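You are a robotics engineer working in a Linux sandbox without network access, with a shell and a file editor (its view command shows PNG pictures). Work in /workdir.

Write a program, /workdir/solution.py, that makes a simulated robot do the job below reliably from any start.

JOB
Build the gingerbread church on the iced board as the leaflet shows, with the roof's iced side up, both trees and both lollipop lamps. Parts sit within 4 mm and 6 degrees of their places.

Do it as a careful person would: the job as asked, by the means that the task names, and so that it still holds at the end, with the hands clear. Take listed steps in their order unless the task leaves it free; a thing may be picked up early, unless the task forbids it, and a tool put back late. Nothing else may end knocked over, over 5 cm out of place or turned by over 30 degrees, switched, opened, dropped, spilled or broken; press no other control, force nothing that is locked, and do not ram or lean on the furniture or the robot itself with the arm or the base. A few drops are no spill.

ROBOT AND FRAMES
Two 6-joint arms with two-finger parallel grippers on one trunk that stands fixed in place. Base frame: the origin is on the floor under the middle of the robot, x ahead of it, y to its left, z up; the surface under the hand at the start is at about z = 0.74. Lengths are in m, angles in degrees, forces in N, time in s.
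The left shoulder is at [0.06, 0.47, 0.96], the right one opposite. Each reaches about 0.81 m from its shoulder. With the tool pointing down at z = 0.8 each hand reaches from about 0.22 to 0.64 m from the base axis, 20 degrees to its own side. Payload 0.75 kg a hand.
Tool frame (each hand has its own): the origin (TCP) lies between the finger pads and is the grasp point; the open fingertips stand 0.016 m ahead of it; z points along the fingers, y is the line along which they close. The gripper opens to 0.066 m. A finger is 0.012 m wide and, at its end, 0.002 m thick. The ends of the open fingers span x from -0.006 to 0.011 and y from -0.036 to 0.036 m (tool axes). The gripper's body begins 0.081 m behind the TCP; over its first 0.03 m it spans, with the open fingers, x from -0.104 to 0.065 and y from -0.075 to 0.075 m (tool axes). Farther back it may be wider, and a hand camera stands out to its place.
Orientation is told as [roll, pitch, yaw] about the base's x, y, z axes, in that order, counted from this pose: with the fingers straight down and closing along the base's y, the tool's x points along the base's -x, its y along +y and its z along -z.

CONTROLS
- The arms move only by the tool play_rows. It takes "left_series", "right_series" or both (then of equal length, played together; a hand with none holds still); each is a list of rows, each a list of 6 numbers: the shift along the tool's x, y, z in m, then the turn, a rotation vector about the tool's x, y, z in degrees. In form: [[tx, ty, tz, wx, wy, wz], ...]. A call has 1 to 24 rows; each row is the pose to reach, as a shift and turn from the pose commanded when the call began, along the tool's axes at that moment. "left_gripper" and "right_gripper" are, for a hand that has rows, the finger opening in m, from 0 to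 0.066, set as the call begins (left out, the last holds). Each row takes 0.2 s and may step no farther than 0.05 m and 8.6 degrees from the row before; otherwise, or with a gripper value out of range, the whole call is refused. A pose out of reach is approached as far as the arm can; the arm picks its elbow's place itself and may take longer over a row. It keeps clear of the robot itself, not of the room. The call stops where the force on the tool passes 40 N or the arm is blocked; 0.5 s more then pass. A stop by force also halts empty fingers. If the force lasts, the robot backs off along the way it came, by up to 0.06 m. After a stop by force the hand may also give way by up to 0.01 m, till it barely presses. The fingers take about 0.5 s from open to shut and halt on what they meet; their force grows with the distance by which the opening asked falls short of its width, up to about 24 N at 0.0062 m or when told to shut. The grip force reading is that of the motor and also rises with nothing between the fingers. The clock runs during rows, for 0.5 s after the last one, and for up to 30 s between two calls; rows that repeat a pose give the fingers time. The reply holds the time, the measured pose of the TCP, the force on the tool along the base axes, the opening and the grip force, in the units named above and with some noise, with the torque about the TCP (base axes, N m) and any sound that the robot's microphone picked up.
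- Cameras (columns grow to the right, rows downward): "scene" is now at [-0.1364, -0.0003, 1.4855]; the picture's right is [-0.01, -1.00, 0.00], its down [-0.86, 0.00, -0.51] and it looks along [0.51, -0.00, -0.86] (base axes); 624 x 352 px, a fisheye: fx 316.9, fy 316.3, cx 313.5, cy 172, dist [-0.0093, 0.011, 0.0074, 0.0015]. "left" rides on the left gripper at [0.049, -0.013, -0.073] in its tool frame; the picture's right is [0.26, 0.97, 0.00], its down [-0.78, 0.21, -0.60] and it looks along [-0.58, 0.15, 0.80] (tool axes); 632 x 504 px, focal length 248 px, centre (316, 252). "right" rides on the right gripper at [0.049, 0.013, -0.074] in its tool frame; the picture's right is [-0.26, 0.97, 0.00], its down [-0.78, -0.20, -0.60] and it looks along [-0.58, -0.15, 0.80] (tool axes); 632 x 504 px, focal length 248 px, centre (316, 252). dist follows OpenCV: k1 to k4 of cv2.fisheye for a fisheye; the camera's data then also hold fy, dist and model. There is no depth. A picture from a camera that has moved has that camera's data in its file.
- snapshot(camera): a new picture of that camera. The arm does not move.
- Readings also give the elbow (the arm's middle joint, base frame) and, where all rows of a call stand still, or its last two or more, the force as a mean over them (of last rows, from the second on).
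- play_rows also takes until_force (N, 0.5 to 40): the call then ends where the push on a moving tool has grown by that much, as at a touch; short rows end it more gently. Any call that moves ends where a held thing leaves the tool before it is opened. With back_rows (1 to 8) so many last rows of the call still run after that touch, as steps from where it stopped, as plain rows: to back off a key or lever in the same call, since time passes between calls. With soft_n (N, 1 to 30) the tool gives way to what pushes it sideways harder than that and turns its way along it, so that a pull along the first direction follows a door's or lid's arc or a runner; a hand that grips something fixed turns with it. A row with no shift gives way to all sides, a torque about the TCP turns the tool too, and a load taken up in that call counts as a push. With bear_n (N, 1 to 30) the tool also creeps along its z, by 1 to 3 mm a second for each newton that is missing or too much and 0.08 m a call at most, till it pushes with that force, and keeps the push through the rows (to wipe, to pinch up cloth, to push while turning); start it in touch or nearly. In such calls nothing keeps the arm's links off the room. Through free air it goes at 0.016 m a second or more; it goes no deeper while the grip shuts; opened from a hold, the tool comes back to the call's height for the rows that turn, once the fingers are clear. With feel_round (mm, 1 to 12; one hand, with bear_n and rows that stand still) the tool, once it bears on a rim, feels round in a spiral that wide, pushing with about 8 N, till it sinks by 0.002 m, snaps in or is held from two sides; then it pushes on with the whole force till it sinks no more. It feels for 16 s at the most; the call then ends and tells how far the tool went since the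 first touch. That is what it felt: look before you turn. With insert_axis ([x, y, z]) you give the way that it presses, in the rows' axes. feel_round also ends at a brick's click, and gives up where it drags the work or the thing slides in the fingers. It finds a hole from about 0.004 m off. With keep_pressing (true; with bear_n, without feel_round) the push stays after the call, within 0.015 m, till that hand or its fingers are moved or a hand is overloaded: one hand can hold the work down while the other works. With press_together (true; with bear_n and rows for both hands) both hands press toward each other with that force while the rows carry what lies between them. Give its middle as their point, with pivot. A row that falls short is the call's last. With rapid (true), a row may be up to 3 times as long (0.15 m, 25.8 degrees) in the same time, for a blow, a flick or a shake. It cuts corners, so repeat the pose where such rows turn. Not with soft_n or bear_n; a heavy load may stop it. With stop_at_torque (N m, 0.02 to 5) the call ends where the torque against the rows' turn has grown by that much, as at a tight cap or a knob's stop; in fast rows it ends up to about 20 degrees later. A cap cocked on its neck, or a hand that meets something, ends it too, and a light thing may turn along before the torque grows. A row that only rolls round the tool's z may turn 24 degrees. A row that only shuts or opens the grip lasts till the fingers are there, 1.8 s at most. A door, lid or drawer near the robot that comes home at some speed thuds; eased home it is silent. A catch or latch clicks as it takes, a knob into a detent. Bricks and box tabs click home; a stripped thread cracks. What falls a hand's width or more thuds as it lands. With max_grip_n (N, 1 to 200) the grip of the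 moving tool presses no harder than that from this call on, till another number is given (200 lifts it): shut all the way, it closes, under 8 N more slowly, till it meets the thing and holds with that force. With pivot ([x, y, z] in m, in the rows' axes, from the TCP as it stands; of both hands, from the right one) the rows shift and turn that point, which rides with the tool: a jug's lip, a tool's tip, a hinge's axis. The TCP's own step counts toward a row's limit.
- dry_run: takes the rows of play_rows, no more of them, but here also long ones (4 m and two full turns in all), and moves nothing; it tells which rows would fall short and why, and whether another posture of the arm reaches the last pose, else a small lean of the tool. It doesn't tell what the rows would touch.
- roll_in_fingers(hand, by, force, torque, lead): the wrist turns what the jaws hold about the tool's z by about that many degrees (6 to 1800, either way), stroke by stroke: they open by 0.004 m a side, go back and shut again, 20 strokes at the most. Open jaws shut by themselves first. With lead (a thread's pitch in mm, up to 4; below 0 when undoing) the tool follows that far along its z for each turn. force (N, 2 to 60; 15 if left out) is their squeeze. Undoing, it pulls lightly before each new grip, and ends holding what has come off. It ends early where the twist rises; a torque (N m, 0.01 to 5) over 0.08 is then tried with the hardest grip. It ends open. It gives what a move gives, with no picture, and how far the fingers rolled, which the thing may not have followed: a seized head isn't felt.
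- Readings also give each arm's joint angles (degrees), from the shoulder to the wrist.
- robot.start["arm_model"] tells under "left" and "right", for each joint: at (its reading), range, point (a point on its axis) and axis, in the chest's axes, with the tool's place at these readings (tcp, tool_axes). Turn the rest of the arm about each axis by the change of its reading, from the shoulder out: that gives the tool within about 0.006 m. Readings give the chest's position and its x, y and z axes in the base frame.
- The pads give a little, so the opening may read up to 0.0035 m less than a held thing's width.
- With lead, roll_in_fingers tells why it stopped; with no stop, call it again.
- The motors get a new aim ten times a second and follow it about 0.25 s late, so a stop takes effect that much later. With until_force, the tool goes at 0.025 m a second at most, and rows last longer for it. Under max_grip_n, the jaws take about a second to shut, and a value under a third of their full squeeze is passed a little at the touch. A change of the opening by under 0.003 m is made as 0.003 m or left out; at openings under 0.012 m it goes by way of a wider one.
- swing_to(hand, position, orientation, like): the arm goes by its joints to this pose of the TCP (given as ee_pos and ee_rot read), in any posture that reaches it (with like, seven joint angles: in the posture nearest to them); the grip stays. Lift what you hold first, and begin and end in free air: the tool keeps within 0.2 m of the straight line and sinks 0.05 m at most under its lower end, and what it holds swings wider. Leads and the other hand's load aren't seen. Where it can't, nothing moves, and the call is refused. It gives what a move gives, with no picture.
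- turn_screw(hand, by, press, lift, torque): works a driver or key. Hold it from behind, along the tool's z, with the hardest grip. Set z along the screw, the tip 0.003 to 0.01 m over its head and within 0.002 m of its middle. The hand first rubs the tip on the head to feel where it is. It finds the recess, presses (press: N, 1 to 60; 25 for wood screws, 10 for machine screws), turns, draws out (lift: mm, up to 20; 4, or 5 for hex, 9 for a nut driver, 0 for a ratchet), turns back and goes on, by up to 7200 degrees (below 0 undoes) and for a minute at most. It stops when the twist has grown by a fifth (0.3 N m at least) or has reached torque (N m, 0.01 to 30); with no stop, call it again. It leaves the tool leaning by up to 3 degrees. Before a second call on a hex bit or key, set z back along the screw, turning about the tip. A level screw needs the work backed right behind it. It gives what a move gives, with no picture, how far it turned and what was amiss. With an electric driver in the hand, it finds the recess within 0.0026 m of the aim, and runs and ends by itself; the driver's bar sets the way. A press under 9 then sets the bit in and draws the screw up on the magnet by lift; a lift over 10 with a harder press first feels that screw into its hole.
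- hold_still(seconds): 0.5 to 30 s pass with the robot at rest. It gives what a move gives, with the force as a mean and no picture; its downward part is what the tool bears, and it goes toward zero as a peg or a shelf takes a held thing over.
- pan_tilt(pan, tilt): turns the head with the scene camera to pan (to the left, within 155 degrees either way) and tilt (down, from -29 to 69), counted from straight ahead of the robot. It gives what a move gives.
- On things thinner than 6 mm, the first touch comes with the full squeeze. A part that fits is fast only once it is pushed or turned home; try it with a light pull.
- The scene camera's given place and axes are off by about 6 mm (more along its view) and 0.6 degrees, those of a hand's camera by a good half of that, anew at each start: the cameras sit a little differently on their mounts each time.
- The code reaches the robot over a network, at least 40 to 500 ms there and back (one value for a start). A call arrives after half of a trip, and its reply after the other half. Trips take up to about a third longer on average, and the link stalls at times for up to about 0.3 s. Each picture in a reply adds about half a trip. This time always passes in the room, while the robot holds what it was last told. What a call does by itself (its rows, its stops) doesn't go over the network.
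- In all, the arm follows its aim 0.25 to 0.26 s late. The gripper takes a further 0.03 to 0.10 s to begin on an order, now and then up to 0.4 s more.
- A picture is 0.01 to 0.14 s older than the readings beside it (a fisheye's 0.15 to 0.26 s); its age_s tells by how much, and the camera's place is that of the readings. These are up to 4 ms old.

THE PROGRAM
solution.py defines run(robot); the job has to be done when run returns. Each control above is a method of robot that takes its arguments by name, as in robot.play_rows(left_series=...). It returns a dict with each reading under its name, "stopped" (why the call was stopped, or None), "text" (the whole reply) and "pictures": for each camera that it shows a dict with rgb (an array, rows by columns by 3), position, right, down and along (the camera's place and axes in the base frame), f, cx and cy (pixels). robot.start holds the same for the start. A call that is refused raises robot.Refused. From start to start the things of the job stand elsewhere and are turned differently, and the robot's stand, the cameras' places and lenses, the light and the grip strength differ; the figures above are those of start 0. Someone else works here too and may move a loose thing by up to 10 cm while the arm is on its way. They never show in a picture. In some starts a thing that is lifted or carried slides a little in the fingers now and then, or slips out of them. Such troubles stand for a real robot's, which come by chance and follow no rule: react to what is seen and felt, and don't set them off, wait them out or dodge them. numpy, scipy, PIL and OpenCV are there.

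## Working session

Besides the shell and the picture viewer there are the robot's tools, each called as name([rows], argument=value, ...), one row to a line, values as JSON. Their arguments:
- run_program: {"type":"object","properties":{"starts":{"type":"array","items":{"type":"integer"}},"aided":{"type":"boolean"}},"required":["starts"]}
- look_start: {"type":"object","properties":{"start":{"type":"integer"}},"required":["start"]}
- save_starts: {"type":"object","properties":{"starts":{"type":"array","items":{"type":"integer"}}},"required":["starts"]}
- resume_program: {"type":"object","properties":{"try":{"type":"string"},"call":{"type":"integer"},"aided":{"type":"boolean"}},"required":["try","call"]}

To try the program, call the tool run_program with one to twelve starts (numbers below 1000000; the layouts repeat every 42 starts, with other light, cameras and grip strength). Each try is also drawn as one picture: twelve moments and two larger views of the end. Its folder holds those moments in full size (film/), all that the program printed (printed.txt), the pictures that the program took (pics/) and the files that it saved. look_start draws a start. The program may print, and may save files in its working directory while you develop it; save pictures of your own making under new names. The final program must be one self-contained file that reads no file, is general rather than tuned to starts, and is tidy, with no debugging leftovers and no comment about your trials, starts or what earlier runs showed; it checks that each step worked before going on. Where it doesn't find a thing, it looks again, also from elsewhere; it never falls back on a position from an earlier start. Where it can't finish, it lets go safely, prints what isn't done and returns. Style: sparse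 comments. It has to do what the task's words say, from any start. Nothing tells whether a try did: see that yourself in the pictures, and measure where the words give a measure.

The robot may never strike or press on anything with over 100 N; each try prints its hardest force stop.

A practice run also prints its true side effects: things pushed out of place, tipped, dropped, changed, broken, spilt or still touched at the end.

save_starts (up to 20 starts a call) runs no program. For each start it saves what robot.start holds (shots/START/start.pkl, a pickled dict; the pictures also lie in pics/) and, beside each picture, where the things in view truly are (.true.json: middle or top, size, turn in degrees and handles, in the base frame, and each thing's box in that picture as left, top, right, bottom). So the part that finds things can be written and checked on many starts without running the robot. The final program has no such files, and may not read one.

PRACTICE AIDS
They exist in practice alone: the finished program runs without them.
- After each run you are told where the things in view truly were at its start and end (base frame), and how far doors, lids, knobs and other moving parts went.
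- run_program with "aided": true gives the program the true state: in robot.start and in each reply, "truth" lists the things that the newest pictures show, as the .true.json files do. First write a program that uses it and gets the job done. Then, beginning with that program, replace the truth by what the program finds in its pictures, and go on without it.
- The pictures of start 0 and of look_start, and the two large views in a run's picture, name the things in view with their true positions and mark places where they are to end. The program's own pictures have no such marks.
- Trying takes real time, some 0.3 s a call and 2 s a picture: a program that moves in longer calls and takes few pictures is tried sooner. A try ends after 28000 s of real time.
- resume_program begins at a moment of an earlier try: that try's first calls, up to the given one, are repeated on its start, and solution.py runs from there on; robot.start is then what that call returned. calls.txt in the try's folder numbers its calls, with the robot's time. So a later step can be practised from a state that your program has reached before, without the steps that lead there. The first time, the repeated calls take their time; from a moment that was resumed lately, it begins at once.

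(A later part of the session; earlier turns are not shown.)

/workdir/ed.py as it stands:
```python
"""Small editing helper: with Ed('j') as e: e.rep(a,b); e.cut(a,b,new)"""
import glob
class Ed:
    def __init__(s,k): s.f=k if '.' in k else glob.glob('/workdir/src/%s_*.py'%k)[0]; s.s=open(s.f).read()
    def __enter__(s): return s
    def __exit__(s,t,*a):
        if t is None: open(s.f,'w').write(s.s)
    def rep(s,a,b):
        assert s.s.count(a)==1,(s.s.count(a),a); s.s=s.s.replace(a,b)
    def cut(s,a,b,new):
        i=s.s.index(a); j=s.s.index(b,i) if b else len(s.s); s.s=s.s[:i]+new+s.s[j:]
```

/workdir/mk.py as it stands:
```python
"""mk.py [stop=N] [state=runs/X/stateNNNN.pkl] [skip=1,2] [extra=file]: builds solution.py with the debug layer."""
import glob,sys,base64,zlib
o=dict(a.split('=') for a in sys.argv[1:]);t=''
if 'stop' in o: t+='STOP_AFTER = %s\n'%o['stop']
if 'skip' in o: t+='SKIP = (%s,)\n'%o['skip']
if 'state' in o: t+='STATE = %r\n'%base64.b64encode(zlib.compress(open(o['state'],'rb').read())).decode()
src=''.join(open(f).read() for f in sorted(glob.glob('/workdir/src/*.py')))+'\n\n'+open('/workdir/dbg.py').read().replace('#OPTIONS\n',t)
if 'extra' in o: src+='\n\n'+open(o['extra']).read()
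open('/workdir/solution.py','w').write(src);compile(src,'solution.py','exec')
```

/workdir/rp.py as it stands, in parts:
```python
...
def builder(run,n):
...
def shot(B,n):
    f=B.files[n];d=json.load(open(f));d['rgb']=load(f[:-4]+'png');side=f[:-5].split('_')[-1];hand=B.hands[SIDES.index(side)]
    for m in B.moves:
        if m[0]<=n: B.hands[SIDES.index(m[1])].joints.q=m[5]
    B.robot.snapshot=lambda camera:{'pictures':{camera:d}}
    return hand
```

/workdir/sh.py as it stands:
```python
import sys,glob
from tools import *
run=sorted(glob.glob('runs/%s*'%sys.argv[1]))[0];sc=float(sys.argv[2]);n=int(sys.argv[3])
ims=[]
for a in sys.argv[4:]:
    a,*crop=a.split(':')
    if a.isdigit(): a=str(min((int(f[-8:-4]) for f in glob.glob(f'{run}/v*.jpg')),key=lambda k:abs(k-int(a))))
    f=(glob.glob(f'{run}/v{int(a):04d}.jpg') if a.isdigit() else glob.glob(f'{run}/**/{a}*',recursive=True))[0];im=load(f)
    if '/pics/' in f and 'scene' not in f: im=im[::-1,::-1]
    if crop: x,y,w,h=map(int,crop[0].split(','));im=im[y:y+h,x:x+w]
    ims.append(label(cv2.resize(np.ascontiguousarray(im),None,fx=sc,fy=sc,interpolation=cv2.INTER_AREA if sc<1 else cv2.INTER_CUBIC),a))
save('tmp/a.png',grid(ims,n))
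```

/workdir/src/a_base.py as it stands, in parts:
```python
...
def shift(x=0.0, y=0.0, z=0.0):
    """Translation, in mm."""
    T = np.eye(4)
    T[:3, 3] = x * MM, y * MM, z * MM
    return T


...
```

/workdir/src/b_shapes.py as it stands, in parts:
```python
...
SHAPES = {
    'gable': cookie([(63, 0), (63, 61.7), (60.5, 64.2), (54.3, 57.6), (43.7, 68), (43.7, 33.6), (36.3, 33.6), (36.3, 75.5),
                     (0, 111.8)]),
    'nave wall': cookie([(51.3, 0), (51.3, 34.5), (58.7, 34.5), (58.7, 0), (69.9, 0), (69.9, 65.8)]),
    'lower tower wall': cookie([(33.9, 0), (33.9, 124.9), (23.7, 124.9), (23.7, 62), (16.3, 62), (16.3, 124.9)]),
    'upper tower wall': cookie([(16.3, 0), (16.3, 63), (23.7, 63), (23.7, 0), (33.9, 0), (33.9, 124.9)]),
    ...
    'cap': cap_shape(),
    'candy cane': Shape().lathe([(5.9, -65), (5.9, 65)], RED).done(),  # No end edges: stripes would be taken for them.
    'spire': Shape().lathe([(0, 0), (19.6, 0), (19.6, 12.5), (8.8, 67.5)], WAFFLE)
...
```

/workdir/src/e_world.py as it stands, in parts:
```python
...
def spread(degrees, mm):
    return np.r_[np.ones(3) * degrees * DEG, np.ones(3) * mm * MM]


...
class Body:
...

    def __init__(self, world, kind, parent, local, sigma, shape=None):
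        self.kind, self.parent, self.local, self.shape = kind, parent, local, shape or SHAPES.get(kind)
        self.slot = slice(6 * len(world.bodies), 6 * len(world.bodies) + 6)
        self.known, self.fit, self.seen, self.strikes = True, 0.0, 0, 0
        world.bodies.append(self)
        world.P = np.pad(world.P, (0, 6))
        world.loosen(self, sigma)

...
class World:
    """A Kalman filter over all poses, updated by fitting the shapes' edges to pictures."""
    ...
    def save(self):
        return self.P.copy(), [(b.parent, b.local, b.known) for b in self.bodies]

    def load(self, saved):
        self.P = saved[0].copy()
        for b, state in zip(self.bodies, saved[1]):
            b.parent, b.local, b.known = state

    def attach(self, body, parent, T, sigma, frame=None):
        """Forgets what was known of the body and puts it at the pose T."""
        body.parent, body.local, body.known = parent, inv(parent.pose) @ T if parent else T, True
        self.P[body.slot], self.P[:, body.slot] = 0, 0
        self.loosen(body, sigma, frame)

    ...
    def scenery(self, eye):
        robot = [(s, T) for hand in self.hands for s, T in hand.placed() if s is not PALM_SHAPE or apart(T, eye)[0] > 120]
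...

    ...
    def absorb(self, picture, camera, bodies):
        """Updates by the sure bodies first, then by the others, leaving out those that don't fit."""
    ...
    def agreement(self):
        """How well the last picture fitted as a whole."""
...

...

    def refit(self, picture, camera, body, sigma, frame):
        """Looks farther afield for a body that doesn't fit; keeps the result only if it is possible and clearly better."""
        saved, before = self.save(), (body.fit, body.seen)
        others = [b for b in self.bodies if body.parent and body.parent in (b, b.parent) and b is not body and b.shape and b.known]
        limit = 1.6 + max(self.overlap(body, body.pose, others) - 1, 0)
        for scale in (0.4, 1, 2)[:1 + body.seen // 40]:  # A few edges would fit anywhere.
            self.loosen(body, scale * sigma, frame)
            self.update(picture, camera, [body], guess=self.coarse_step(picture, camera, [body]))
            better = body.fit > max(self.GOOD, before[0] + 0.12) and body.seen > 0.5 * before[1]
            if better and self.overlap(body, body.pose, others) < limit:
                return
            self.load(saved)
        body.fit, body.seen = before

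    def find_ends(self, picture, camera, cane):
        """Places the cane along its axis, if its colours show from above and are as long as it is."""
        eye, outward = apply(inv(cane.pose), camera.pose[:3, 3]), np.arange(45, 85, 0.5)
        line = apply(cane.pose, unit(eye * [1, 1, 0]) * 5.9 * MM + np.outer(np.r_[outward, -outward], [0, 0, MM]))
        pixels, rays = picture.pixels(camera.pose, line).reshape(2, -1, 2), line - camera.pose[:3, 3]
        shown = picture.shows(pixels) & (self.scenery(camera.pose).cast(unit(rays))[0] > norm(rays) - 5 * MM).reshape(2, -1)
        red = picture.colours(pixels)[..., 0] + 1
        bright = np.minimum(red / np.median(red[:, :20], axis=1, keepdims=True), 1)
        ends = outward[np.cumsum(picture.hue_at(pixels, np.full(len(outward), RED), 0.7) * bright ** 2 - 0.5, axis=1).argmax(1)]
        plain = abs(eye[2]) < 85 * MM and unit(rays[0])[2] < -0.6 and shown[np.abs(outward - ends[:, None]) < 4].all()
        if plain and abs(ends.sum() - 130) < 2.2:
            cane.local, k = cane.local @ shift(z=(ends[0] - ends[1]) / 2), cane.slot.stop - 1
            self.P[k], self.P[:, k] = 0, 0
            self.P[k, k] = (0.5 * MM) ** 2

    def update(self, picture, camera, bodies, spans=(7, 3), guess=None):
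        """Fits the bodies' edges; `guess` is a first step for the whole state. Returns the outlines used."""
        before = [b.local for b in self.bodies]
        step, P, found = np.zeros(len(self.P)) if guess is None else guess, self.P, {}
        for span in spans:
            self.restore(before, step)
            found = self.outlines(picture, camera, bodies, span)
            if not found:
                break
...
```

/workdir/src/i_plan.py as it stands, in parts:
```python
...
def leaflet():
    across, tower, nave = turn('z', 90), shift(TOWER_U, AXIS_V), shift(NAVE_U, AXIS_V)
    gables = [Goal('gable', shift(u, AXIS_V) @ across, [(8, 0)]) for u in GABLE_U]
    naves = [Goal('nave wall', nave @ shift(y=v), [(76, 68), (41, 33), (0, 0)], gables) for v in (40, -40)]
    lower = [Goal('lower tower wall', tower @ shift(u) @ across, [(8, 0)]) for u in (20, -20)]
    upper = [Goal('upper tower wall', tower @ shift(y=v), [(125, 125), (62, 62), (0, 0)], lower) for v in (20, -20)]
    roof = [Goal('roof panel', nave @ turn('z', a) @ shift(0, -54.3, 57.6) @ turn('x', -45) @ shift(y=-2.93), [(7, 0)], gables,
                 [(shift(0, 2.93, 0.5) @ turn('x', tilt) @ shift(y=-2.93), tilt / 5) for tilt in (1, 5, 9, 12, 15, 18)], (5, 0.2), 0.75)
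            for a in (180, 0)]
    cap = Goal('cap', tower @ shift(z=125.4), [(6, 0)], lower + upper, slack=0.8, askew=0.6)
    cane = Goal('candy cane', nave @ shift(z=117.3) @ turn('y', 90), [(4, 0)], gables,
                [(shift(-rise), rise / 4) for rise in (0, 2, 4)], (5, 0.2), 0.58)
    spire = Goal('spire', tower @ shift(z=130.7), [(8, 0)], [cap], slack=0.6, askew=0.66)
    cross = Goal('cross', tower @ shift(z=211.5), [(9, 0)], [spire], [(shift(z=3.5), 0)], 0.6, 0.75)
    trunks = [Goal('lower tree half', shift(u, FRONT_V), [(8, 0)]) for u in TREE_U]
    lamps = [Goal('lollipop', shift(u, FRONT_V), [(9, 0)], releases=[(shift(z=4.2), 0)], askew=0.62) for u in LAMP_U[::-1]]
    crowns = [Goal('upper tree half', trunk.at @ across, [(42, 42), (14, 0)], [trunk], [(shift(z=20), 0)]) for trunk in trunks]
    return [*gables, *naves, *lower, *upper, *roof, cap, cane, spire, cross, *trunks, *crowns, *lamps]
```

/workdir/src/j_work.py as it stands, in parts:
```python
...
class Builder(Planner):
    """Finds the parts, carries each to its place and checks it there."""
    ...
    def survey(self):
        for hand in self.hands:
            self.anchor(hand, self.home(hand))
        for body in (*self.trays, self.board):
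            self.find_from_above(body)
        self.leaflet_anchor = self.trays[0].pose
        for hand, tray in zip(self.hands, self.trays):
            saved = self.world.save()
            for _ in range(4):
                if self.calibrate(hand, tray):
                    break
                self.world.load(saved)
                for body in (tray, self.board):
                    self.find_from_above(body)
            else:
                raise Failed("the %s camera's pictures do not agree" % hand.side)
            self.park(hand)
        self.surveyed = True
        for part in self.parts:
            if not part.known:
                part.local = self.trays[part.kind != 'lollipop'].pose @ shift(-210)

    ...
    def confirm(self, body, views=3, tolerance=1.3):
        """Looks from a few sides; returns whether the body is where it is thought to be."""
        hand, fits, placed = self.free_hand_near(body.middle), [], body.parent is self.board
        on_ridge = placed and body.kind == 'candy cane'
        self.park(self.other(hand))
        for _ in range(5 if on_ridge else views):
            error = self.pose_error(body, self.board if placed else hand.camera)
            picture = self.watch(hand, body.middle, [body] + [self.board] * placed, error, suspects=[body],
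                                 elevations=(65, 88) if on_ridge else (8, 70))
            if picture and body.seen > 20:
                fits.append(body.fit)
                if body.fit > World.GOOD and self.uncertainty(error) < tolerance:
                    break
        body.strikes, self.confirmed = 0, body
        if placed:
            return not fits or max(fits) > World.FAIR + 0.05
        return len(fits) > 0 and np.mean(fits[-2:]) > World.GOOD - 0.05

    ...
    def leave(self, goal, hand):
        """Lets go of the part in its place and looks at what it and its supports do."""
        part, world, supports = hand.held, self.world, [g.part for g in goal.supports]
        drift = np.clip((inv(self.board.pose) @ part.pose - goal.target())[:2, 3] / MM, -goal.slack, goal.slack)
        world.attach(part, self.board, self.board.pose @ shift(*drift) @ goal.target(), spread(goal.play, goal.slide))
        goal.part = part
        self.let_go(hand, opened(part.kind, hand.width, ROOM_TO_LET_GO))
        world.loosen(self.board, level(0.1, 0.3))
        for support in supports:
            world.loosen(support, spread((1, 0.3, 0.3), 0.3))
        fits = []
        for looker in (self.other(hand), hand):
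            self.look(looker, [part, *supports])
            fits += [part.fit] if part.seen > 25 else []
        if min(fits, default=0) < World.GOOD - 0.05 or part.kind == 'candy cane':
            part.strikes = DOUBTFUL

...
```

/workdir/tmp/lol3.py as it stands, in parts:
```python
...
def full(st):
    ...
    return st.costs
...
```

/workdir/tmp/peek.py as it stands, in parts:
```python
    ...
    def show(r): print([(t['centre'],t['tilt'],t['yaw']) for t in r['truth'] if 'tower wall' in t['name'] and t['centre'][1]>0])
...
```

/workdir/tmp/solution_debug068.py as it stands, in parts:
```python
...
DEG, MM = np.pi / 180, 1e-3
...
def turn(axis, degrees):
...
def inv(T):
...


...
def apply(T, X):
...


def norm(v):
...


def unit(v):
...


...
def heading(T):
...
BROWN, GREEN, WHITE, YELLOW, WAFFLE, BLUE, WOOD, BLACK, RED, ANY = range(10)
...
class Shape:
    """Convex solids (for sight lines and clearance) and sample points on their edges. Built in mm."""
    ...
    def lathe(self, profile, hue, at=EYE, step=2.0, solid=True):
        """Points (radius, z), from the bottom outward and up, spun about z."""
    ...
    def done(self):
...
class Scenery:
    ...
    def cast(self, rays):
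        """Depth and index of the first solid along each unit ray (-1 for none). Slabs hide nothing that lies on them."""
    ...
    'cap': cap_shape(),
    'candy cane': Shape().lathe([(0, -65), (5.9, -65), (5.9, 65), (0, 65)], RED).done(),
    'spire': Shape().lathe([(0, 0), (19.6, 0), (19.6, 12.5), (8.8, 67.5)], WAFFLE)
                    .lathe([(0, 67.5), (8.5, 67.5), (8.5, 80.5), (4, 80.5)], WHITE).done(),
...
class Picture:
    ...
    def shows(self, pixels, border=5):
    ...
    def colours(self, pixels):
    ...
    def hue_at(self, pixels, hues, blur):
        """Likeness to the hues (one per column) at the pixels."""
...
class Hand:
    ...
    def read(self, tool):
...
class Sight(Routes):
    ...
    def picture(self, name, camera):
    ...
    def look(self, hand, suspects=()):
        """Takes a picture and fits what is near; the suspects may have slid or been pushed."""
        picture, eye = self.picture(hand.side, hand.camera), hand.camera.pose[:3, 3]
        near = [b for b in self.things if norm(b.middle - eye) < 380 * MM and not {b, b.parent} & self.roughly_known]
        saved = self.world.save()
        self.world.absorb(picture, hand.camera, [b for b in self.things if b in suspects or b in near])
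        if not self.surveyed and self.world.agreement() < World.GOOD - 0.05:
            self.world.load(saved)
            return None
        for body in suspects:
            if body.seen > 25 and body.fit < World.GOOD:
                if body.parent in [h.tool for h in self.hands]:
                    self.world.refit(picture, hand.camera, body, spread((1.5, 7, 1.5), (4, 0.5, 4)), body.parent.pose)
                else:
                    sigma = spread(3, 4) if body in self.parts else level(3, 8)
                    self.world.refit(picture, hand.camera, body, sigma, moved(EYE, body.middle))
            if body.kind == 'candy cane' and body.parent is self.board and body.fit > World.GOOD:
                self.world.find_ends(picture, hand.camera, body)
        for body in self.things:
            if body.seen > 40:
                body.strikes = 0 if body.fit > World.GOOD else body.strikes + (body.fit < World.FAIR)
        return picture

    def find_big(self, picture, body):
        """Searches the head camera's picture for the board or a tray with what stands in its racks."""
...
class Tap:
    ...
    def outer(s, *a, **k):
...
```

View /workdir/tmp/a.png

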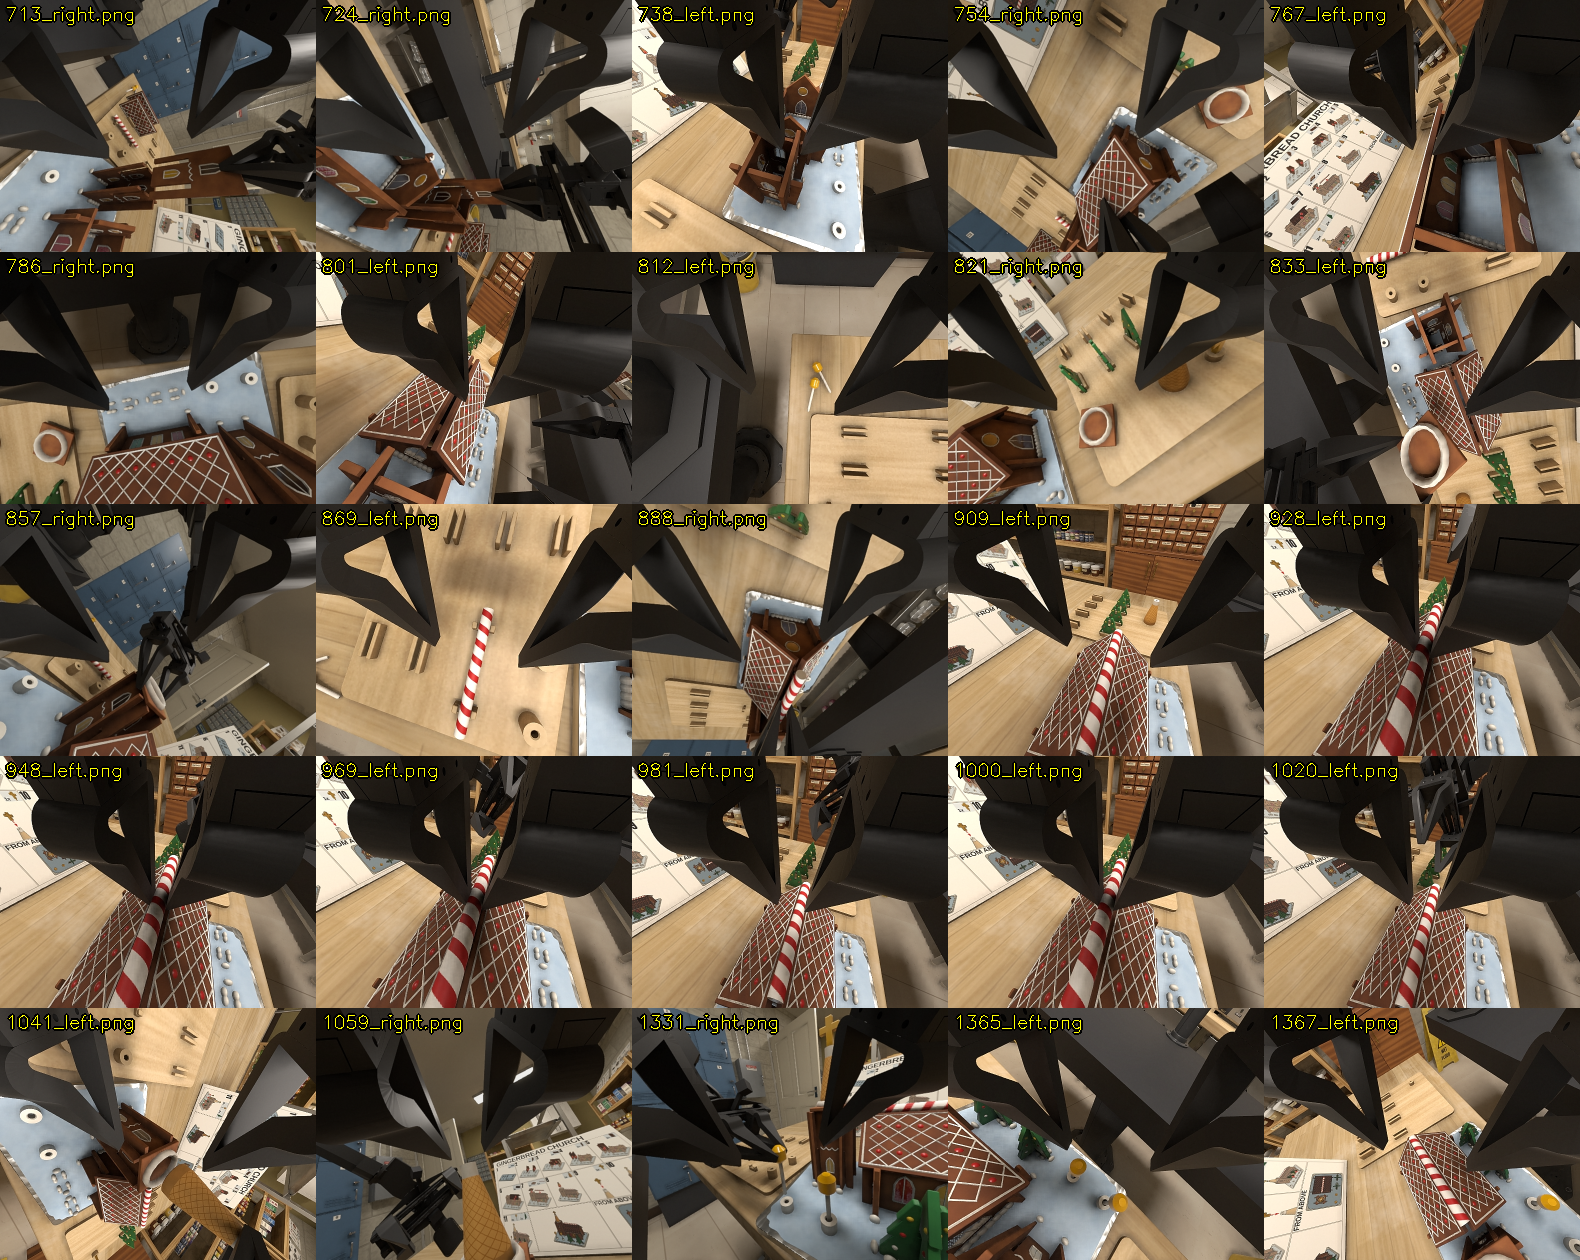

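```bash
cd /workdir; cat > tmp/t260.py <<'E'
from dev import *
import json,sys
class Still:
    class Refused(Exception): pass
def data(f):
    d=json.load(open(f));d['rgb']=load(f[:-4]+'png');return d
for st in sys.argv[1:]:
  run='runs/076_start%s/pics/'%st
  fs=sorted(glob.glob(run+'0[0-9][0-9]_*.json'))[3:]
  for flip in (0,180):
    R=Still();R.start={'pictures':{c:data(run+'000_%s.json'%c) for c in('left','right','scene')},'left_ee_pos':[.37,.19,1],'left_ee_rot':[0,0,0],'right_ee_pos':[.34,-.08,1.03],'right_ee_rot':[0,0,0]}
    B=Builder(R)
    for f,b in zip(fs,(*B.trays,B.board)):
        d=data(f);R.snapshot=lambda camera:{'pictures':{camera:d}};B.find_big(B.picture('scene',B.head),b)
    B.board.local=B.board.local@turn('z',flip);out=[]
    for k,f in enumerate(fs[3:9]):
        d=data(f);B.roughly_known-={B.trays[0] if k<3 else B.board}
        p=B.look(B.hands[0]);out.append('%s %.2f b%.2f/%d'%('ok' if p else 'NO',B.world.agreement(),B.board.fit,B.board.seen))
    print(st,'%.0f'%heading(B.board.pose),B.gains['scene'],B.gains['left'],out[3:])
E
(PYTHONPATH=.:$PYTHONPATH python3 tmp/t260.py 260 252 253 254 255 &  PYTHONPATH=.:$PYTHONPATH python3 tmp/t260.py 256 257 258 259 261; wait); sed -n 1,60p src/f_hand.py
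```

```text
256 -88 [0.91 0.86 0.82] [0.98 0.98 0.96] ['ok 0.72 b0.73/492', 'NO 0.39 b0.40/618', 'NO 0.29 b0.29/679']
256 92 [0.91 0.86 0.82] [0.98 0.98 0.96] ['NO 0.18 b0.19/369', 'NO 0.21 b0.21/521', 'NO 0.17 b0.17/492']
257 93 [0.85 0.85 0.84] [0.93 0.89 0.86] ['ok 0.63 b0.62/757', 'ok 0.63 b0.61/716', 'ok 0.64 b0.63/708']
257 -87 [0.85 0.85 0.84] [0.93 0.89 0.86] ['ok 0.46 b0.19/700', 'NO 0.43 b0.21/707', 'ok 0.51 b0.20/554']
258 -89 [0.9  0.9  0.89] [1.17 1.21 1.22] ['ok 0.67 b0.64/735', 'ok 0.62 b0.60/671', 'ok 0.68 b0.64/586']
258 92 [0.9  0.9  0.89] [1.17 1.21 1.22] ['NO 0.35 b0.15/613', 'NO 0.27 b0.19/586', 'ok 0.45 b0.22/481']
259 -90 [0.99 1.   1.  ] [1.12 1.11 1.1 ] ['ok 0.64 b0.62/638', 'ok 0.63 b0.60/675', 'ok 0.69 b0.64/492']
259 90 [0.99 1.   1.  ] [1.12 1.11 1.1 ] ['NO 0.32 b0.13/621', 'NO 0.39 b0.19/581', 'NO 0.43 b0.14/710']
261 -85 [0.96 0.94 0.92] [0.99 0.98 0.93] ['ok 0.64 b0.62/521', 'ok 0.66 b0.58/737', 'ok 0.65 b0.60/731']
261 95 [0.96 0.94 0.92] [0.99 0.98 0.93] ['NO 0.34 b0.18/589', 'NO 0.42 b0.14/627', 'NO 0.37 b0.15/743']
260 88 [0.71 0.67 0.65] [1.03 1.02 0.99] ['NO 0.38 b0.16/632', 'NO 0.30 b0.19/625', 'NO 0.34 b0.20/633']
260 -92 [0.71 0.67 0.65] [1.03 1.02 0.99] ['ok 0.64 b0.70/659', 'ok 0.66 b0.67/640', 'ok 0.63 b0.62/486']
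252 -91 [0.87 0.9  0.93] [0.88 0.88 0.86] ['ok 0.76 b0.00/0', 'ok 0.70 b0.00/0', 'ok 0.78 b0.00/0']
252 89 [0.87 0.9  0.93] [0.88 0.88 0.86] ['ok 0.76 b0.00/0', 'ok 0.53 b0.20/31', 'ok 0.78 b0.00/0']
253 -90 [0.95 0.92 0.91] [1.1  1.05 0.98] ['ok 0.67 b0.63/477', 'ok 0.67 b0.61/386', 'ok 0.66 b0.66/270']
253 91 [0.95 0.92 0.91] [1.1  1.05 0.98] ['ok 0.51 b0.20/494', 'ok 0.48 b0.19/509', 'ok 0.50 b0.21/452']
254 -91 [0.84 0.83 0.8 ] [1.01 0.96 0.9 ] ['ok 0.65 b0.63/602', 'ok 0.63 b0.61/668', 'ok 0.61 b0.61/529']
254 90 [0.84 0.83 0.8 ] [1.01 0.96 0.9 ] ['NO 0.23 b0.14/603', 'NO 0.23 b0.16/604', 'NO 0.25 b0.17/574']
255 -91 [0.9  0.92 0.93] [0.78 0.77 0.73] ['ok 0.57 b0.47/678', 'ok 0.58 b0.53/714', 'ok 0.59 b0.53/644']
255 91 [0.9  0.92 0.93] [0.78 0.77 0.73] ['NO 0.41 b0.20/660', 'NO 0.31 b0.16/609', 'NO 0.32 b0.12/552']


# ---------------------------------------------------------------- one arm

CROWDED = 'would meet the other arm'


class Hand:
    """An arm with its calibration, its friction model and the pose last commanded."""

    RESIDUAL = spread(0.06, 0.35)
    WIDE, THIN = 66, 5

    def __init__(self, world, side, reply):
        self.world, self.side = world, side
        self.joints = Joints(world, side)
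        self.tool = Body(world, 'tool', self.joints, EYE, self.RESIDUAL)
        self.mount = inv(read_tool(reply, side)) @ read_camera(reply['pictures'][side])
        self.camera = Body(world, 'camera', self.tool, self.mount, spread(0.5, (3, 3, 5)))
        self.joints.q = self.command = inverse(side, read_tool(reply, side))[0]
        self.held, self.width, self.opening, self.force, self.adrift = None, 0, self.WIDE, 0, False
        # Per joint, how far the command leads it: a constant, dry friction, sag by weight, friction by weight.
        self.lead = np.array([[0] * 6, [0.33, 0.03, 0.22, 0.1, 0.12, 0.28], [0, 1.35, 1.15, 5.5, 3.3, 2], [0, 0.78, 0.2, 1.5, 0.5, 0]]).T * DEG
        self.lead_P = np.array([np.diag((0.15 * row + [0.05 * DEG, 0.05 * DEG, 0, 0]) ** 2) for row in self.lead])
        world.hands.append(self)

    @property
    def q(self):
        return self.joints.q + self.joints.local

    def read(self, tool):
        travel = apart(forward(self.side, self.joints.q), tool)
        self.joints.q = inverse(self.side, tool)[0]
        self.world.fade(self.tool, np.exp(-(travel[0] / 150 + travel[1] / 40)), self.RESIDUAL)

    def empty(self, width):
        """Whether the shut fingers' readings rule out a thing this wide between them."""
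        return self.force < 0.8 if width < self.THIN else self.opening < max(width - 6.5, 1.5)

    def solve(self, T):
        return inverse(self.side, T @ inv(self.tool.local))

    def arm(self, q):
        return list(zip((UPPER_ARM_SHAPE, FOREARM_SHAPE), links(self.side, q)[1:]))

    def placed(self):
        return self.arm(self.q) + gripper(self.tool.pose, self.opening)

    def skin(self, q, opening=None, loaded=True):
        frames = links(self.side, q)
        parts = [(UPPER_ARM_SHAPE.skin[5:], frames[1]), (FOREARM_SHAPE.skin, frames[2]),
                 (gripper_skin(round(opening or self.opening)), frames[5] @ self.tool.local)]
        if self.held and loaded:
            parts.append((self.held.shape.skin, frames[5] @ self.tool.local @ self.held.local))
        return np.concatenate([placed_skin(*p) for p in parts])

    def lead_terms(self, q, direction):
        load = weight_torques(self.side, q)
        return np.c_[np.ones(6), direction, load, direction * np.abs(load)]
```

```bash
cd /workdir; cat > tmp/e1.py <<'E'
from ed import Ed
with Ed('b') as e:
    e.rep("""Shape().lathe([(5.9, -65), (5.9, 65)], RED).done(),  # No end edges: stripes would be taken for them.""",
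          """Shape().lathe([(0, -65), (5.9, -65), (5.9, 65), (0, 65)], RED).done(),
    'cane on the ridge': Shape().lathe([(5.9, -65), (5.9, 65)], RED).done(),  # No end edges: stripes may be taken for them.""")
with Ed('e') as e:
    e.rep("""    def __init__(self, world, kind, parent, local, sigma, shape=None):
        self.kind, self.parent, self.local, self.shape = kind, parent, local, shape or SHAPES.get(kind)
""","""    def __init__(self, world, kind, parent, local, sigma):
        self.kind, self.parent, self.local = kind, parent, local
""")
    e.rep("""    @property
    def pose(self):
        return self.parent.pose""","""    @property
    def on_ridge(self):
        return self.kind == 'candy cane' and bool(self.parent) and self.parent.kind == 'board'

    @property
    def shape(self):
        return SHAPES.get('cane on the ridge' if self.on_ridge else self.kind)

    @property
    def pose(self):
        return self.parent.pose""")
    e.rep("""    def find_ends(self""","""    def stripes_show(self, picture, camera, cane):
        \"\"\"The share of red and white along the cane's visible middle; the bare ridge has the same outline.\"\"\"
        toward = unit(apply(inv(cane.pose), camera.pose[:3, 3]) * [1, 1, 0])
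        line = apply(cane.pose, toward * 5.9 * MM + np.outer(np.arange(-58, 59), [0, 0, MM]))
        pixels, rays = picture.pixels(camera.pose, line), line - camera.pose[:3, 3]
        shown = picture.shows(pixels) & (self.scenery(camera.pose).cast(unit(rays))[0] > norm(rays) - 5 * MM)
        return picture.hue_at(pixels[None], np.full(len(line), RED), 0)[0, shown].mean() if shown.sum() > 20 else 1

    def find_ends(self""")
with Ed('h') as e:
    e.rep("""        saved = self.world.save()
        self.world.absorb(picture, hand.camera, [b for b in self.things if b in suspects or b in near])
        if not self.surveyed and self.world.agreement() < World.GOOD - 0.05:
            self.world.load(saved)
            return None
""","""        saved = self.world.save()
        for _ in range(2):
            self.world.absorb(picture, hand.camera, [b for b in self.things if b in suspects or b in near])
            misfit = not self.surveyed and self.board.seen > 200 and self.board.fit < World.FAIR - 0.07
            if not misfit:
                break
            self.world.load(saved)
            self.board.local = self.board.local @ turn('z', 180)  # In glare, the head camera may mistake which way it faces.
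        if misfit or not self.surveyed and self.world.agreement() < World.GOOD - 0.05:
            self.world.load(saved)
            return None
""")
    e.rep("""            if body.kind == 'candy cane' and body.parent is self.board and body.fit > World.GOOD:
                self.world.find_ends(picture, hand.camera, body)
""","""            if body.on_ridge and body.fit > World.GOOD:
                self.world.find_ends(picture, hand.camera, body)
""")
with Ed('i') as e:
    e.rep("(5, 0.2), 0.58)","(5, 0.2), 0.72)")
with Ed('j') as e:
    e.rep("""        on_ridge = placed and body.kind == 'candy cane'
""","")
    e.rep("5 if on_ridge else","5 if body.on_ridge else")
    e.rep("(65, 88) if on_ridge else","(65, 88) if body.on_ridge else")
    e.rep("or part.kind == 'candy cane':\n            part.strikes","or part.on_ridge:\n            part.strikes")
E
PYTHONPATH=.:$PYTHONPATH python3 tmp/e1.py; grep -n "\.shape *=[^=]" src/*.py; grep -n "SHAPES\.\(items\|values\)\|in SHAPES" src/*.py
cat > tmp/tcane.py <<'E'
from rp import *
import sys,re
for run in sorted(glob.glob('runs/068_start*'))[int(sys.argv[1])::2]:
    run=run[5:];L=open(f'runs/{run}/log.txt').read().split('\n')
    marks={int(l.split()[4]):int(l.split()[0]) for l in L[::-1] if ' ===== ' in l}
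    if 13 not in marks: continue
    res={}
    for name,k,lo,hi in(('absent',11,marks[10],marks[11]),('there',13,marks[12],marks[14])):
        B=builder(run,marks[k]);cane=[p for p in B.parts if p.kind=='candy cane'][0]
        if name=='absent': B.world.attach(cane,B.board,B.board.pose@B.goals[11].at,spread(.8,(.8,.8,3)))
        res[name]=[]
        for n in B.files:
            if lo<n<hi:
                h=shot(B,n)
                if h.held: continue
                s=B.world.save();p=B.look(h,[cane])
                if cane.seen>20: res[name].append('%.2f/%.2f'%(cane.fit,B.world.stripes_show(p,h.camera,cane)))
                B.world.load(s)
    print(run[-3:],res,flush=True)
E
export PYTHONPATH=.:$PYTHONPATH; (timeout 200 python3 tmp/tcane.py 0 & timeout 200 python3 tmp/tcane.py 1; wait) | sed "s/'//g"
```

```text
216 {absent: [0.39/0.29, 0.59/0.44, 0.60/0.44, 0.63/0.51, 0.55/0.51, 0.59/0.50, 0.58/0.50], there: [0.64/0.67, 0.55/0.41, 0.59/0.50, 0.62/0.66, 0.56/0.50, 0.61/0.58, 0.58/0.61, 0.59/0.59, 0.64/0.65]}
213 {absent: [0.74/0.52, 0.47/0.39, 0.57/0.44, 0.31/0.68, 0.61/0.45, 0.06/0.97, 0.42/0.22, 0.47/0.24, 0.57/0.48], there: [0.73/0.82, 0.75/0.80, 0.75/0.81, 0.75/0.81, 0.73/0.81, 0.45/0.98, 0.60/0.86, 0.61/0.82]}
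221 {absent: [0.63/0.20, 0.23/0.43, 0.19/0.43, 0.19/0.41, 0.27/0.46, 0.65/0.28], there: [0.39/0.28, 0.56/0.64, 0.54/0.64, 0.51/0.58, 0.52/0.58, 0.53/0.73, 0.56/0.76, 0.58/0.72, 0.64/0.80, 0.62/0.79, 0.52/0.84, 0.52/0.84]}
218 {absent: [0.30/0.24, 0.29/0.24, 0.61/0.25], there: [0.58/0.70, 0.47/0.40, 0.50/0.53, 0.66/0.78, 0.55/0.43, 0.64/0.77, 0.63/0.77, 0.68/0.85, 0.59/0.66, 0.59/0.66, 0.56/0.66, 0.58/0.65]}
228 {absent: [0.24/0.35, 0.69/0.74, 0.62/0.53, 0.62/0.53, 0.64/0.53, 0.62/0.53, 0.51/0.49], there: [0.58/0.89, 0.52/0.85, 0.57/0.85, 0.61/0.85, 0.59/0.85, 0.57/0.83, 0.52/0.53, 0.66/0.89, 0.54/0.81, 0.55/0.80, 0.55/0.79, 0.56/0.80, 0.56/0.51]}
238 {absent: [0.15/0.43, 0.24/0.27, 0.30/0.26, 0.68/1.00], there: [0.59/0.25, 0.73/0.79, 0.81/0.92, 0.73/0.88]}
246 {absent: [0.53/0.49, 0.67/0.42, 0.50/0.42, 0.58/0.44, 0.59/0.44, 0.57/0.49], there: [0.71/0.84, 0.62/0.89, 0.65/0.88, 0.64/0.87, 0.66/0.88, 0.63/0.90, 0.69/0.82, 0.71/0.74, 0.70/0.89, 0.67/0.90, 0.75/0.77]}
223 {absent: [0.53/0.52, 0.32/0.40, 0.33/0.40, 0.33/0.40, 0.29/0.42], there: [0.75/0.78, 0.68/0.88, 0.72/0.80, 0.71/0.85, 0.65/0.77, 0.73/0.79, 0.76/0.78, 0.76/0.78, 0.58/0.86, 0.65/0.76, 0.56/0.87, 0.68/0.90, 0.70/0.77, 0.33/0.40, 0.66/0.69, 0.51/0.71, 0.58/0.76, 0.60/0.78, 0.61/0.70, 0.63/0.86, 0.60/0.87, 0.40/0.32, 0.63/0.82, 0.31/0.29, 0.61/0.77, 0.63/0.77, 0.59/0.80, 0.65/0.88, 0.65/0.68, 0.57/0.85, 0.57/0.84, 0.69/0.82, 0.53/0.38, 0.24/0.31, 0.71/0.81, 0.72/0.78, 0.71/0.82, 0.58/0.86]}
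231 {absent: [0.45/0.38, 0.61/0.98, 0.02/0.80, 0.03/0.78, 0.05/0.75, 0.06/0.73, 0.61/0.39], there: [0.58/0.48, 0.66/0.72, 0.67/0.91, 0.68/0.94, 0.71/0.92, 0.71/0.92, 0.65/0.84, 0.62/1.00, 0.68/0.84, 0.68/0.93, 0.65/0.91, 0.69/0.87, 0.68/0.66]}
251 {absent: [0.39/0.38, 0.45/0.23, 0.70/0.42, 0.50/0.50, 0.49/0.48, 0.49/0.49, 0.50/0.49, 0.65/0.40], there: [0.66/0.75, 0.63/0.84, 0.30/0.86, 0.74/0.87, 0.58/0.71, 0.61/0.72, 0.70/0.78, 0.66/0.78, 0.69/0.77, 0.76/0.86, 0.67/0.73, 0.70/0.73]}
245 {absent: [0.76/0.46, 0.27/0.72, 0.26/0.71, 0.27/0.72, 0.27/0.72], there: [0.71/0.76, 0.74/0.81, 0.70/0.94, 0.68/0.92, 0.73/0.92, 0.77/0.91, 0.67/0.87, 0.69/0.84, 0.67/0.80, 0.66/0.86, 0.66/0.88, 0.66/0.88, 0.66/0.88, 0.67/0.88]}
250 {absent: [0.64/0.35, 0.48/0.46, 0.59/0.41, 0.74/0.48, 0.75/0.46, 0.79/0.46, 0.77/0.47, 0.53/0.25], there: [0.61/0.85, 0.73/0.81, 0.67/0.84, 0.67/0.83, 0.70/0.84, 0.70/0.83, 0.63/0.85, 0.73/0.81, 0.65/0.90, 0.67/0.88, 0.71/0.88, 0.74/0.88]}
```

```bash
cd /workdir; cat > tmp/e2.py <<'E'
from ed import Ed
with Ed('e') as e:
    e.rep('''"""The share of red and white along the cane's visible middle; the bare ridge has the same outline."""''','''"""Whether the cane's visible middle is red and white by turns; the bare ridge has the same outline."""''')
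    e.rep("""        return picture.hue_at(pixels[None], np.full(len(line), RED), 0)[0, shown].mean() if shown.sum() > 20 else 1
""","""        red, green, _ = picture.colours(pixels[None])[0, shown].T + 6
        return (np.mean(red > 2.1 * green), np.mean(red < 1.4 * green), shown.sum(), unit(rays[58])[2])
""")
E
export PYTHONPATH=.:$PYTHONPATH; python3 tmp/e2.py; sed -i "s|'%.2f/%.2f'%(cane.fit,B.world.stripes_show(p,h.camera,cane))|'%.0f,%.0f/%d%s'%(lambda r:(100*r[0],100*r[1],r[2],'^' if r[3]<-.8 else ''))(B.world.stripes_show(p,h.camera,cane))|; s|if cane.seen>20:|if cane.seen>20 and cane.fit>.4:|" tmp/tcane.py;  (timeout 200 python3 tmp/tcane.py 0 & timeout 200 python3 tmp/tcane.py 1; wait) 2>&1 | grep -v Warn| sed "s/'//g;s/, / /g"
```

```text
216 {absent: [0,10/117^ 0,0/109 0,0/82 0,0/84 0,0/86 0,0/86] there: [9,62/117 0,60/68 0,66/68 0,72/74 0,65/69 4,62/105 4,64/104 4,67/105 4,67/105]}
213 {absent: [0,0/22 0,31/61 0,20/117 0,3/60^ 0,69/83 0,76/84 0,0/22^] there: [29,58/59 30,55/117 31,55/117 31,55/117 31,55/117 0,100/117^ 32,56/117 25,59/117^]}
221 {absent: [0,0/90 0,9/117^] there: [0,74/117 0,73/117 0,71/117 0,69/117 16,65/43 17,57/47 16,64/58 25,58/117 26,57/111 27,59/117 28,60/117]}
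218 {absent: [0,14/117^] there: [9,59/117 0,34/71 4,47/68 7,67/57 0,86/117 22,59/117 22,57/117 32,56/25 8,62/117 8,62/117 7,60/117 8,58/117]}
228 {absent: [0,95/60 0,0/65^ 0,0/64^ 0,0/62^ 0,0/62^ 0,0/81] there: [33,57/117^ 31,57/117 31,57/117 31,57/117 31,57/117 29,59/110^ 7,91/46 36,56/72^ 20,71/69^ 19,71/68^ 16,73/67^ 14,74/66^ 6,91/33]}
238 {absent: [0,0/20^] there: [6,86/51 25,54/56 35,60/48 31,58/117^]}
246 {absent: [0,0/59 0,0/82 0,0/82 4,0/81 0,0/82 0,0/89] there: [30,57/117 28,65/46 32,57/117 31,59/117 31,58/117 31,59/117 28,56/117 16,58/99 30,59/91 30,58/117 14,58/88]}
223 {absent: [0,0/36] there: [30,55/117 36,53/45 19,56/84 28,58/117 25,56/117 29,56/117 29,58/76 29,57/77 32,58/117^ 32,60/117^ 32,61/117^ 0,100/104 28,64/78 30,60/89 29,59/97 32,55/117 32,59/117^ 16,68/117 27,62/117^ 29,62/117 0,94/117 27,62/73 35,55/97 31,57/101 32,57/117 31,61/114^ 25,64/117^ 29,62/117^ 34,58/117^ 34,58/64 0,100/87 34,54/90 34,54/98 32,57/117 32,58/117^]}
231 {absent: [0,39/117 0,100/94 0,24/117] there: [0,73/117 25,61/117^ 39,61/33^ 41,59/34^ 35,62/37^ 37,63/38^ 23,65/43 28,56/18 29,58/92 35,62/37^ 35,62/37^ 33,61/36^ 33,62/63^]}
251 {absent: [0,5/117^ 0,30/100 0,0/117 0,0/117 0,0/117 0,0/117 0,15/117] there: [18,60/117 30,57/80 35,53/74 14,62/117 13,62/117 24,57/117 23,57/117 22,58/117 32,57/117 18,58/117 16,58/117]}
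245 {absent: [0,0/117] there: [28,60/117 26,59/117 37,56/27^ 32,61/31^ 43,54/37^ 35,56/43^ 21,69/72 32,59/117^ 30,61/64^ 34,56/117^ 33,57/72^ 33,56/73^ 33,58/73^ 33,58/73^]}
250 {absent: [0,27/84^ 0,0/73 0,100/50 0,0/117 0,0/117 0,0/117 0,0/117 0,100/77] there: [21,69/61^ 36,51/72 33,55/49 34,54/50 37,52/52 37,52/52 26,63/98^ 32,53/117 37,54/35^ 35,53/34^ 33,58/33^ 33,58/33^]}
```

```bash
cd /workdir; cat > tmp/e3.py <<'E'
from ed import Ed
s=open('src/e_world.py').read()
a,b=s.index("    def stripes_show("),s.index("    def update(self")
s=s[:a]+'''    def along_cane(self, picture, camera, cane, offsets):
        """The pixels of the cane's middle line at these offsets in mm, and which of them show."""
        toward = unit(apply(inv(cane.pose), camera.pose[:3, 3]) * [1, 1, 0])
        line = apply(cane.pose, (5.9 * toward + np.outer(offsets, [0, 0, 1])) * MM)
        pixels, rays = picture.pixels(camera.pose, line), line - camera.pose[:3, 3]
        shown = picture.shows(pixels) & (self.scenery(camera.pose).cast(unit(rays))[0] > norm(rays) - 5 * MM)
        return pixels.reshape(*offsets.shape, 2), shown.reshape(offsets.shape)

    def check_cane(self, picture, camera, cane):
        """The bare ridge has the cane's outline, so only its stripes, seen from above, tell that it lies there."""
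        pixels, shown = self.along_cane(picture, camera, cane, np.arange(-58, 59)[None])
        red, green, _ = picture.colours(pixels)[shown].T + 6
        if shown.sum() < 25 or unit(cane.middle - camera.pose[:3, 3])[2] > -0.8:
            cane.fit, cane.seen = 0.0, 0
        elif np.mean((red < 1.4 * green) & (green > 40)) < 0.38:
            cane.fit = 0.0
        elif cane.fit > self.GOOD and abs(apply(inv(cane.pose), camera.pose[:3, 3])[2]) < 85 * MM:
            self.find_ends(picture, camera, cane)

    def find_ends(self, picture, camera, cane):
        """Places the cane along its axis, if its colours run as long as it is."""
        outward = np.arange(45, 85, 0.5)
        pixels, shown = self.along_cane(picture, camera, cane, np.array([outward, -outward]))
        red = picture.colours(pixels)[..., 0] + 1
        bright = np.minimum(red / np.median(red[:, :20], axis=1, keepdims=True), 1)
        ends = outward[np.cumsum(picture.hue_at(pixels, np.full(len(outward), RED), 0.7) * bright ** 2 - 0.5, axis=1).argmax(1)]
        if shown[np.abs(outward - ends[:, None]) < 4].all() and abs(ends.sum() - 130) < 2.2:
            cane.local, k = cane.local @ shift(z=(ends[0] - ends[1]) / 2), cane.slot.stop - 1
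            self.P[k], self.P[:, k] = 0, 0
            self.P[k, k] = (0.5 * MM) ** 2

'''+s[b:]
open('src/e_world.py','w').write(s)
with Ed('h') as e:
    e.rep("""            if body.on_ridge and body.fit > World.GOOD:
                self.world.find_ends(picture, hand.camera, body)
        for body in self.things:
""","""        for body in self.things:
            if body.on_ridge and body.seen:
                self.world.check_cane(picture, hand.camera, body)
""")
    e.rep("""self.world.refit(picture, hand.camera, body, spread((1.5, 7, 1.5), (4, 0.5, 4)), body.parent.pose)""",
          """swings = (25, -25, 50, -50) if body.fit < World.FAIR and body.seen > 80 else ()
                    self.world.refit(picture, hand.camera, body, spread((1.5, 7, 1.5), (4, 0.5, 4)), body.parent.pose, swings)""")
with Ed('e') as e:
    e.rep('''    def refit(self, picture, camera, body, sigma, frame):
        """Looks farther afield for a body that doesn't fit; keeps the result only if it is possible and clearly better."""''',
'''    def refit(self, picture, camera, body, sigma, frame, swings=()):
        """Looks farther afield for a body that doesn't fit; keeps the result only if it is possible and clearly better.

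        `swings` are angles by which it may have turned between the fingers."""''')
    e.rep("""        for scale in (0.4, 1, 2)[:1 + body.seen // 40]:  # A few edges would fit anywhere.
            self.loosen""","""        scales = (0.4, 1, 2)[:1 + body.seen // 40]  # A few edges would fit anywhere.
        for scale, swing in [(scale, 0) for scale in scales] + [(1.3, swing) for swing in swings]:
            body.local = turn('y', swing) @ body.local
            self.loosen""")
    e.rep("""better = body.fit > max(self.GOOD, before[0] + 0.12) and""","""better = body.fit > max(self.GOOD + 0.08 * bool(swing), before[0] + 0.12) and""")
E
export PYTHONPATH=.:$PYTHONPATH; python3 tmp/e3.py; grep -n "def turn" -A6 src/a_base.py
python3 - <<'E'
s=open('/workdir/tmp/tcane.py').read()
a=s.index("                if cane.seen>20");b=s.index("                B.world.load(s)")
s=s[:a]+"                if cane.seen>20: res[name].append('%.2f:%.1f'%(cane.fit,(inv(B.goals[11].at)@cane.local)[2,3]/MM))\n"+s[b:]
open('/workdir/tmp/tcane.py','w').write(s)
s=open('/workdir/tmp/t260.py').read()
s=s.replace("d=data(f);B.roughly","d=data(f);d['rgb']=np.clip(d['rgb']*float(os.environ.get('X',1)),0,255).astype(np.uint8);B.roughly").replace("for flip in (0,180)","for flip in (0,180) if 'X' not in os.environ else (0,)")
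open('/workdir/tmp/t260.py','w').write(s)
E
(timeout 100 python3 tmp/tcane.py 0 & (python3 tmp/t260.py 260 257; X=1.1 python3 tmp/t260.py 255;  X=1.2 python3 tmp/t260.py 255); wait) 2>&1 | grep -v Warn| sed "s/'//g;s/, / /g"; python3 sh.py 076_start252 0.6 3 021_left.png 024_left.png 027_left.png
```

```text
32:def turn(axis, degrees):
33-    i, j = {'x': (1, 2), 'y': (2, 0), 'z': (0, 1)}[axis]
34-    T = np.eye(4)
35-    T[i, i] = T[j, j] = np.cos(degrees * DEG)
36-    T[j, i] = np.sin(degrees * DEG)
37-    T[i, j] = -T[j, i]
38-    return T
213 {absent: [0.00:-0.1] there: [0.45:-0.6 0.61:-0.7]}
260 -92 [0.71 0.67 0.65] [1.03 1.02 0.99] [ok 0.64 b0.70/657 ok 0.66 b0.67/639 ok 0.63 b0.62/486]
260 -92 [0.71 0.67 0.65] [1.03 1.02 0.99] [ok 0.64 b0.70/657 ok 0.66 b0.67/639 ok 0.63 b0.62/486]
257 93 [0.85 0.85 0.84] [0.93 0.89 0.86] [ok 0.63 b0.62/765 ok 0.62 b0.61/722 ok 0.64 b0.63/705]
257 93 [0.85 0.85 0.84] [0.93 0.89 0.86] [ok 0.63 b0.62/760 ok 0.63 b0.61/719 ok 0.64 b0.63/706]
255 -91 [0.9  0.92 0.93] [0.72 0.71 0.68] [NO 0.40 b0.18/655 ok 0.53 b0.46/723 ok 0.55 b0.46/643]
218 {absent: [0.00:0.2] there: []}
255 -89 [0.9  0.92 0.93] [0.7  0.69 0.66] [NO 0.38 b0.13/621 ok 0.48 b0.40/727 ok 0.50 b0.40/653]
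223 {absent: [] there: [0.58:2.2 0.65:2.1 0.56:1.5 0.60:10.1 0.63:2.2 0.65:2.1 0.65:2.1 0.57:2.1 0.57:1.7 0.58:-0.9]}
231 {absent: [] there: [0.66:-1.2 0.67:-1.2 0.68:-1.2 0.71:-1.2 0.71:-1.2 0.68:-1.2 0.65:-1.2 0.69:-1.2 0.68:-1.2]}
```

```bash
cd /workdir; python3 mk.py stop=14
```

```text
(no output)
```

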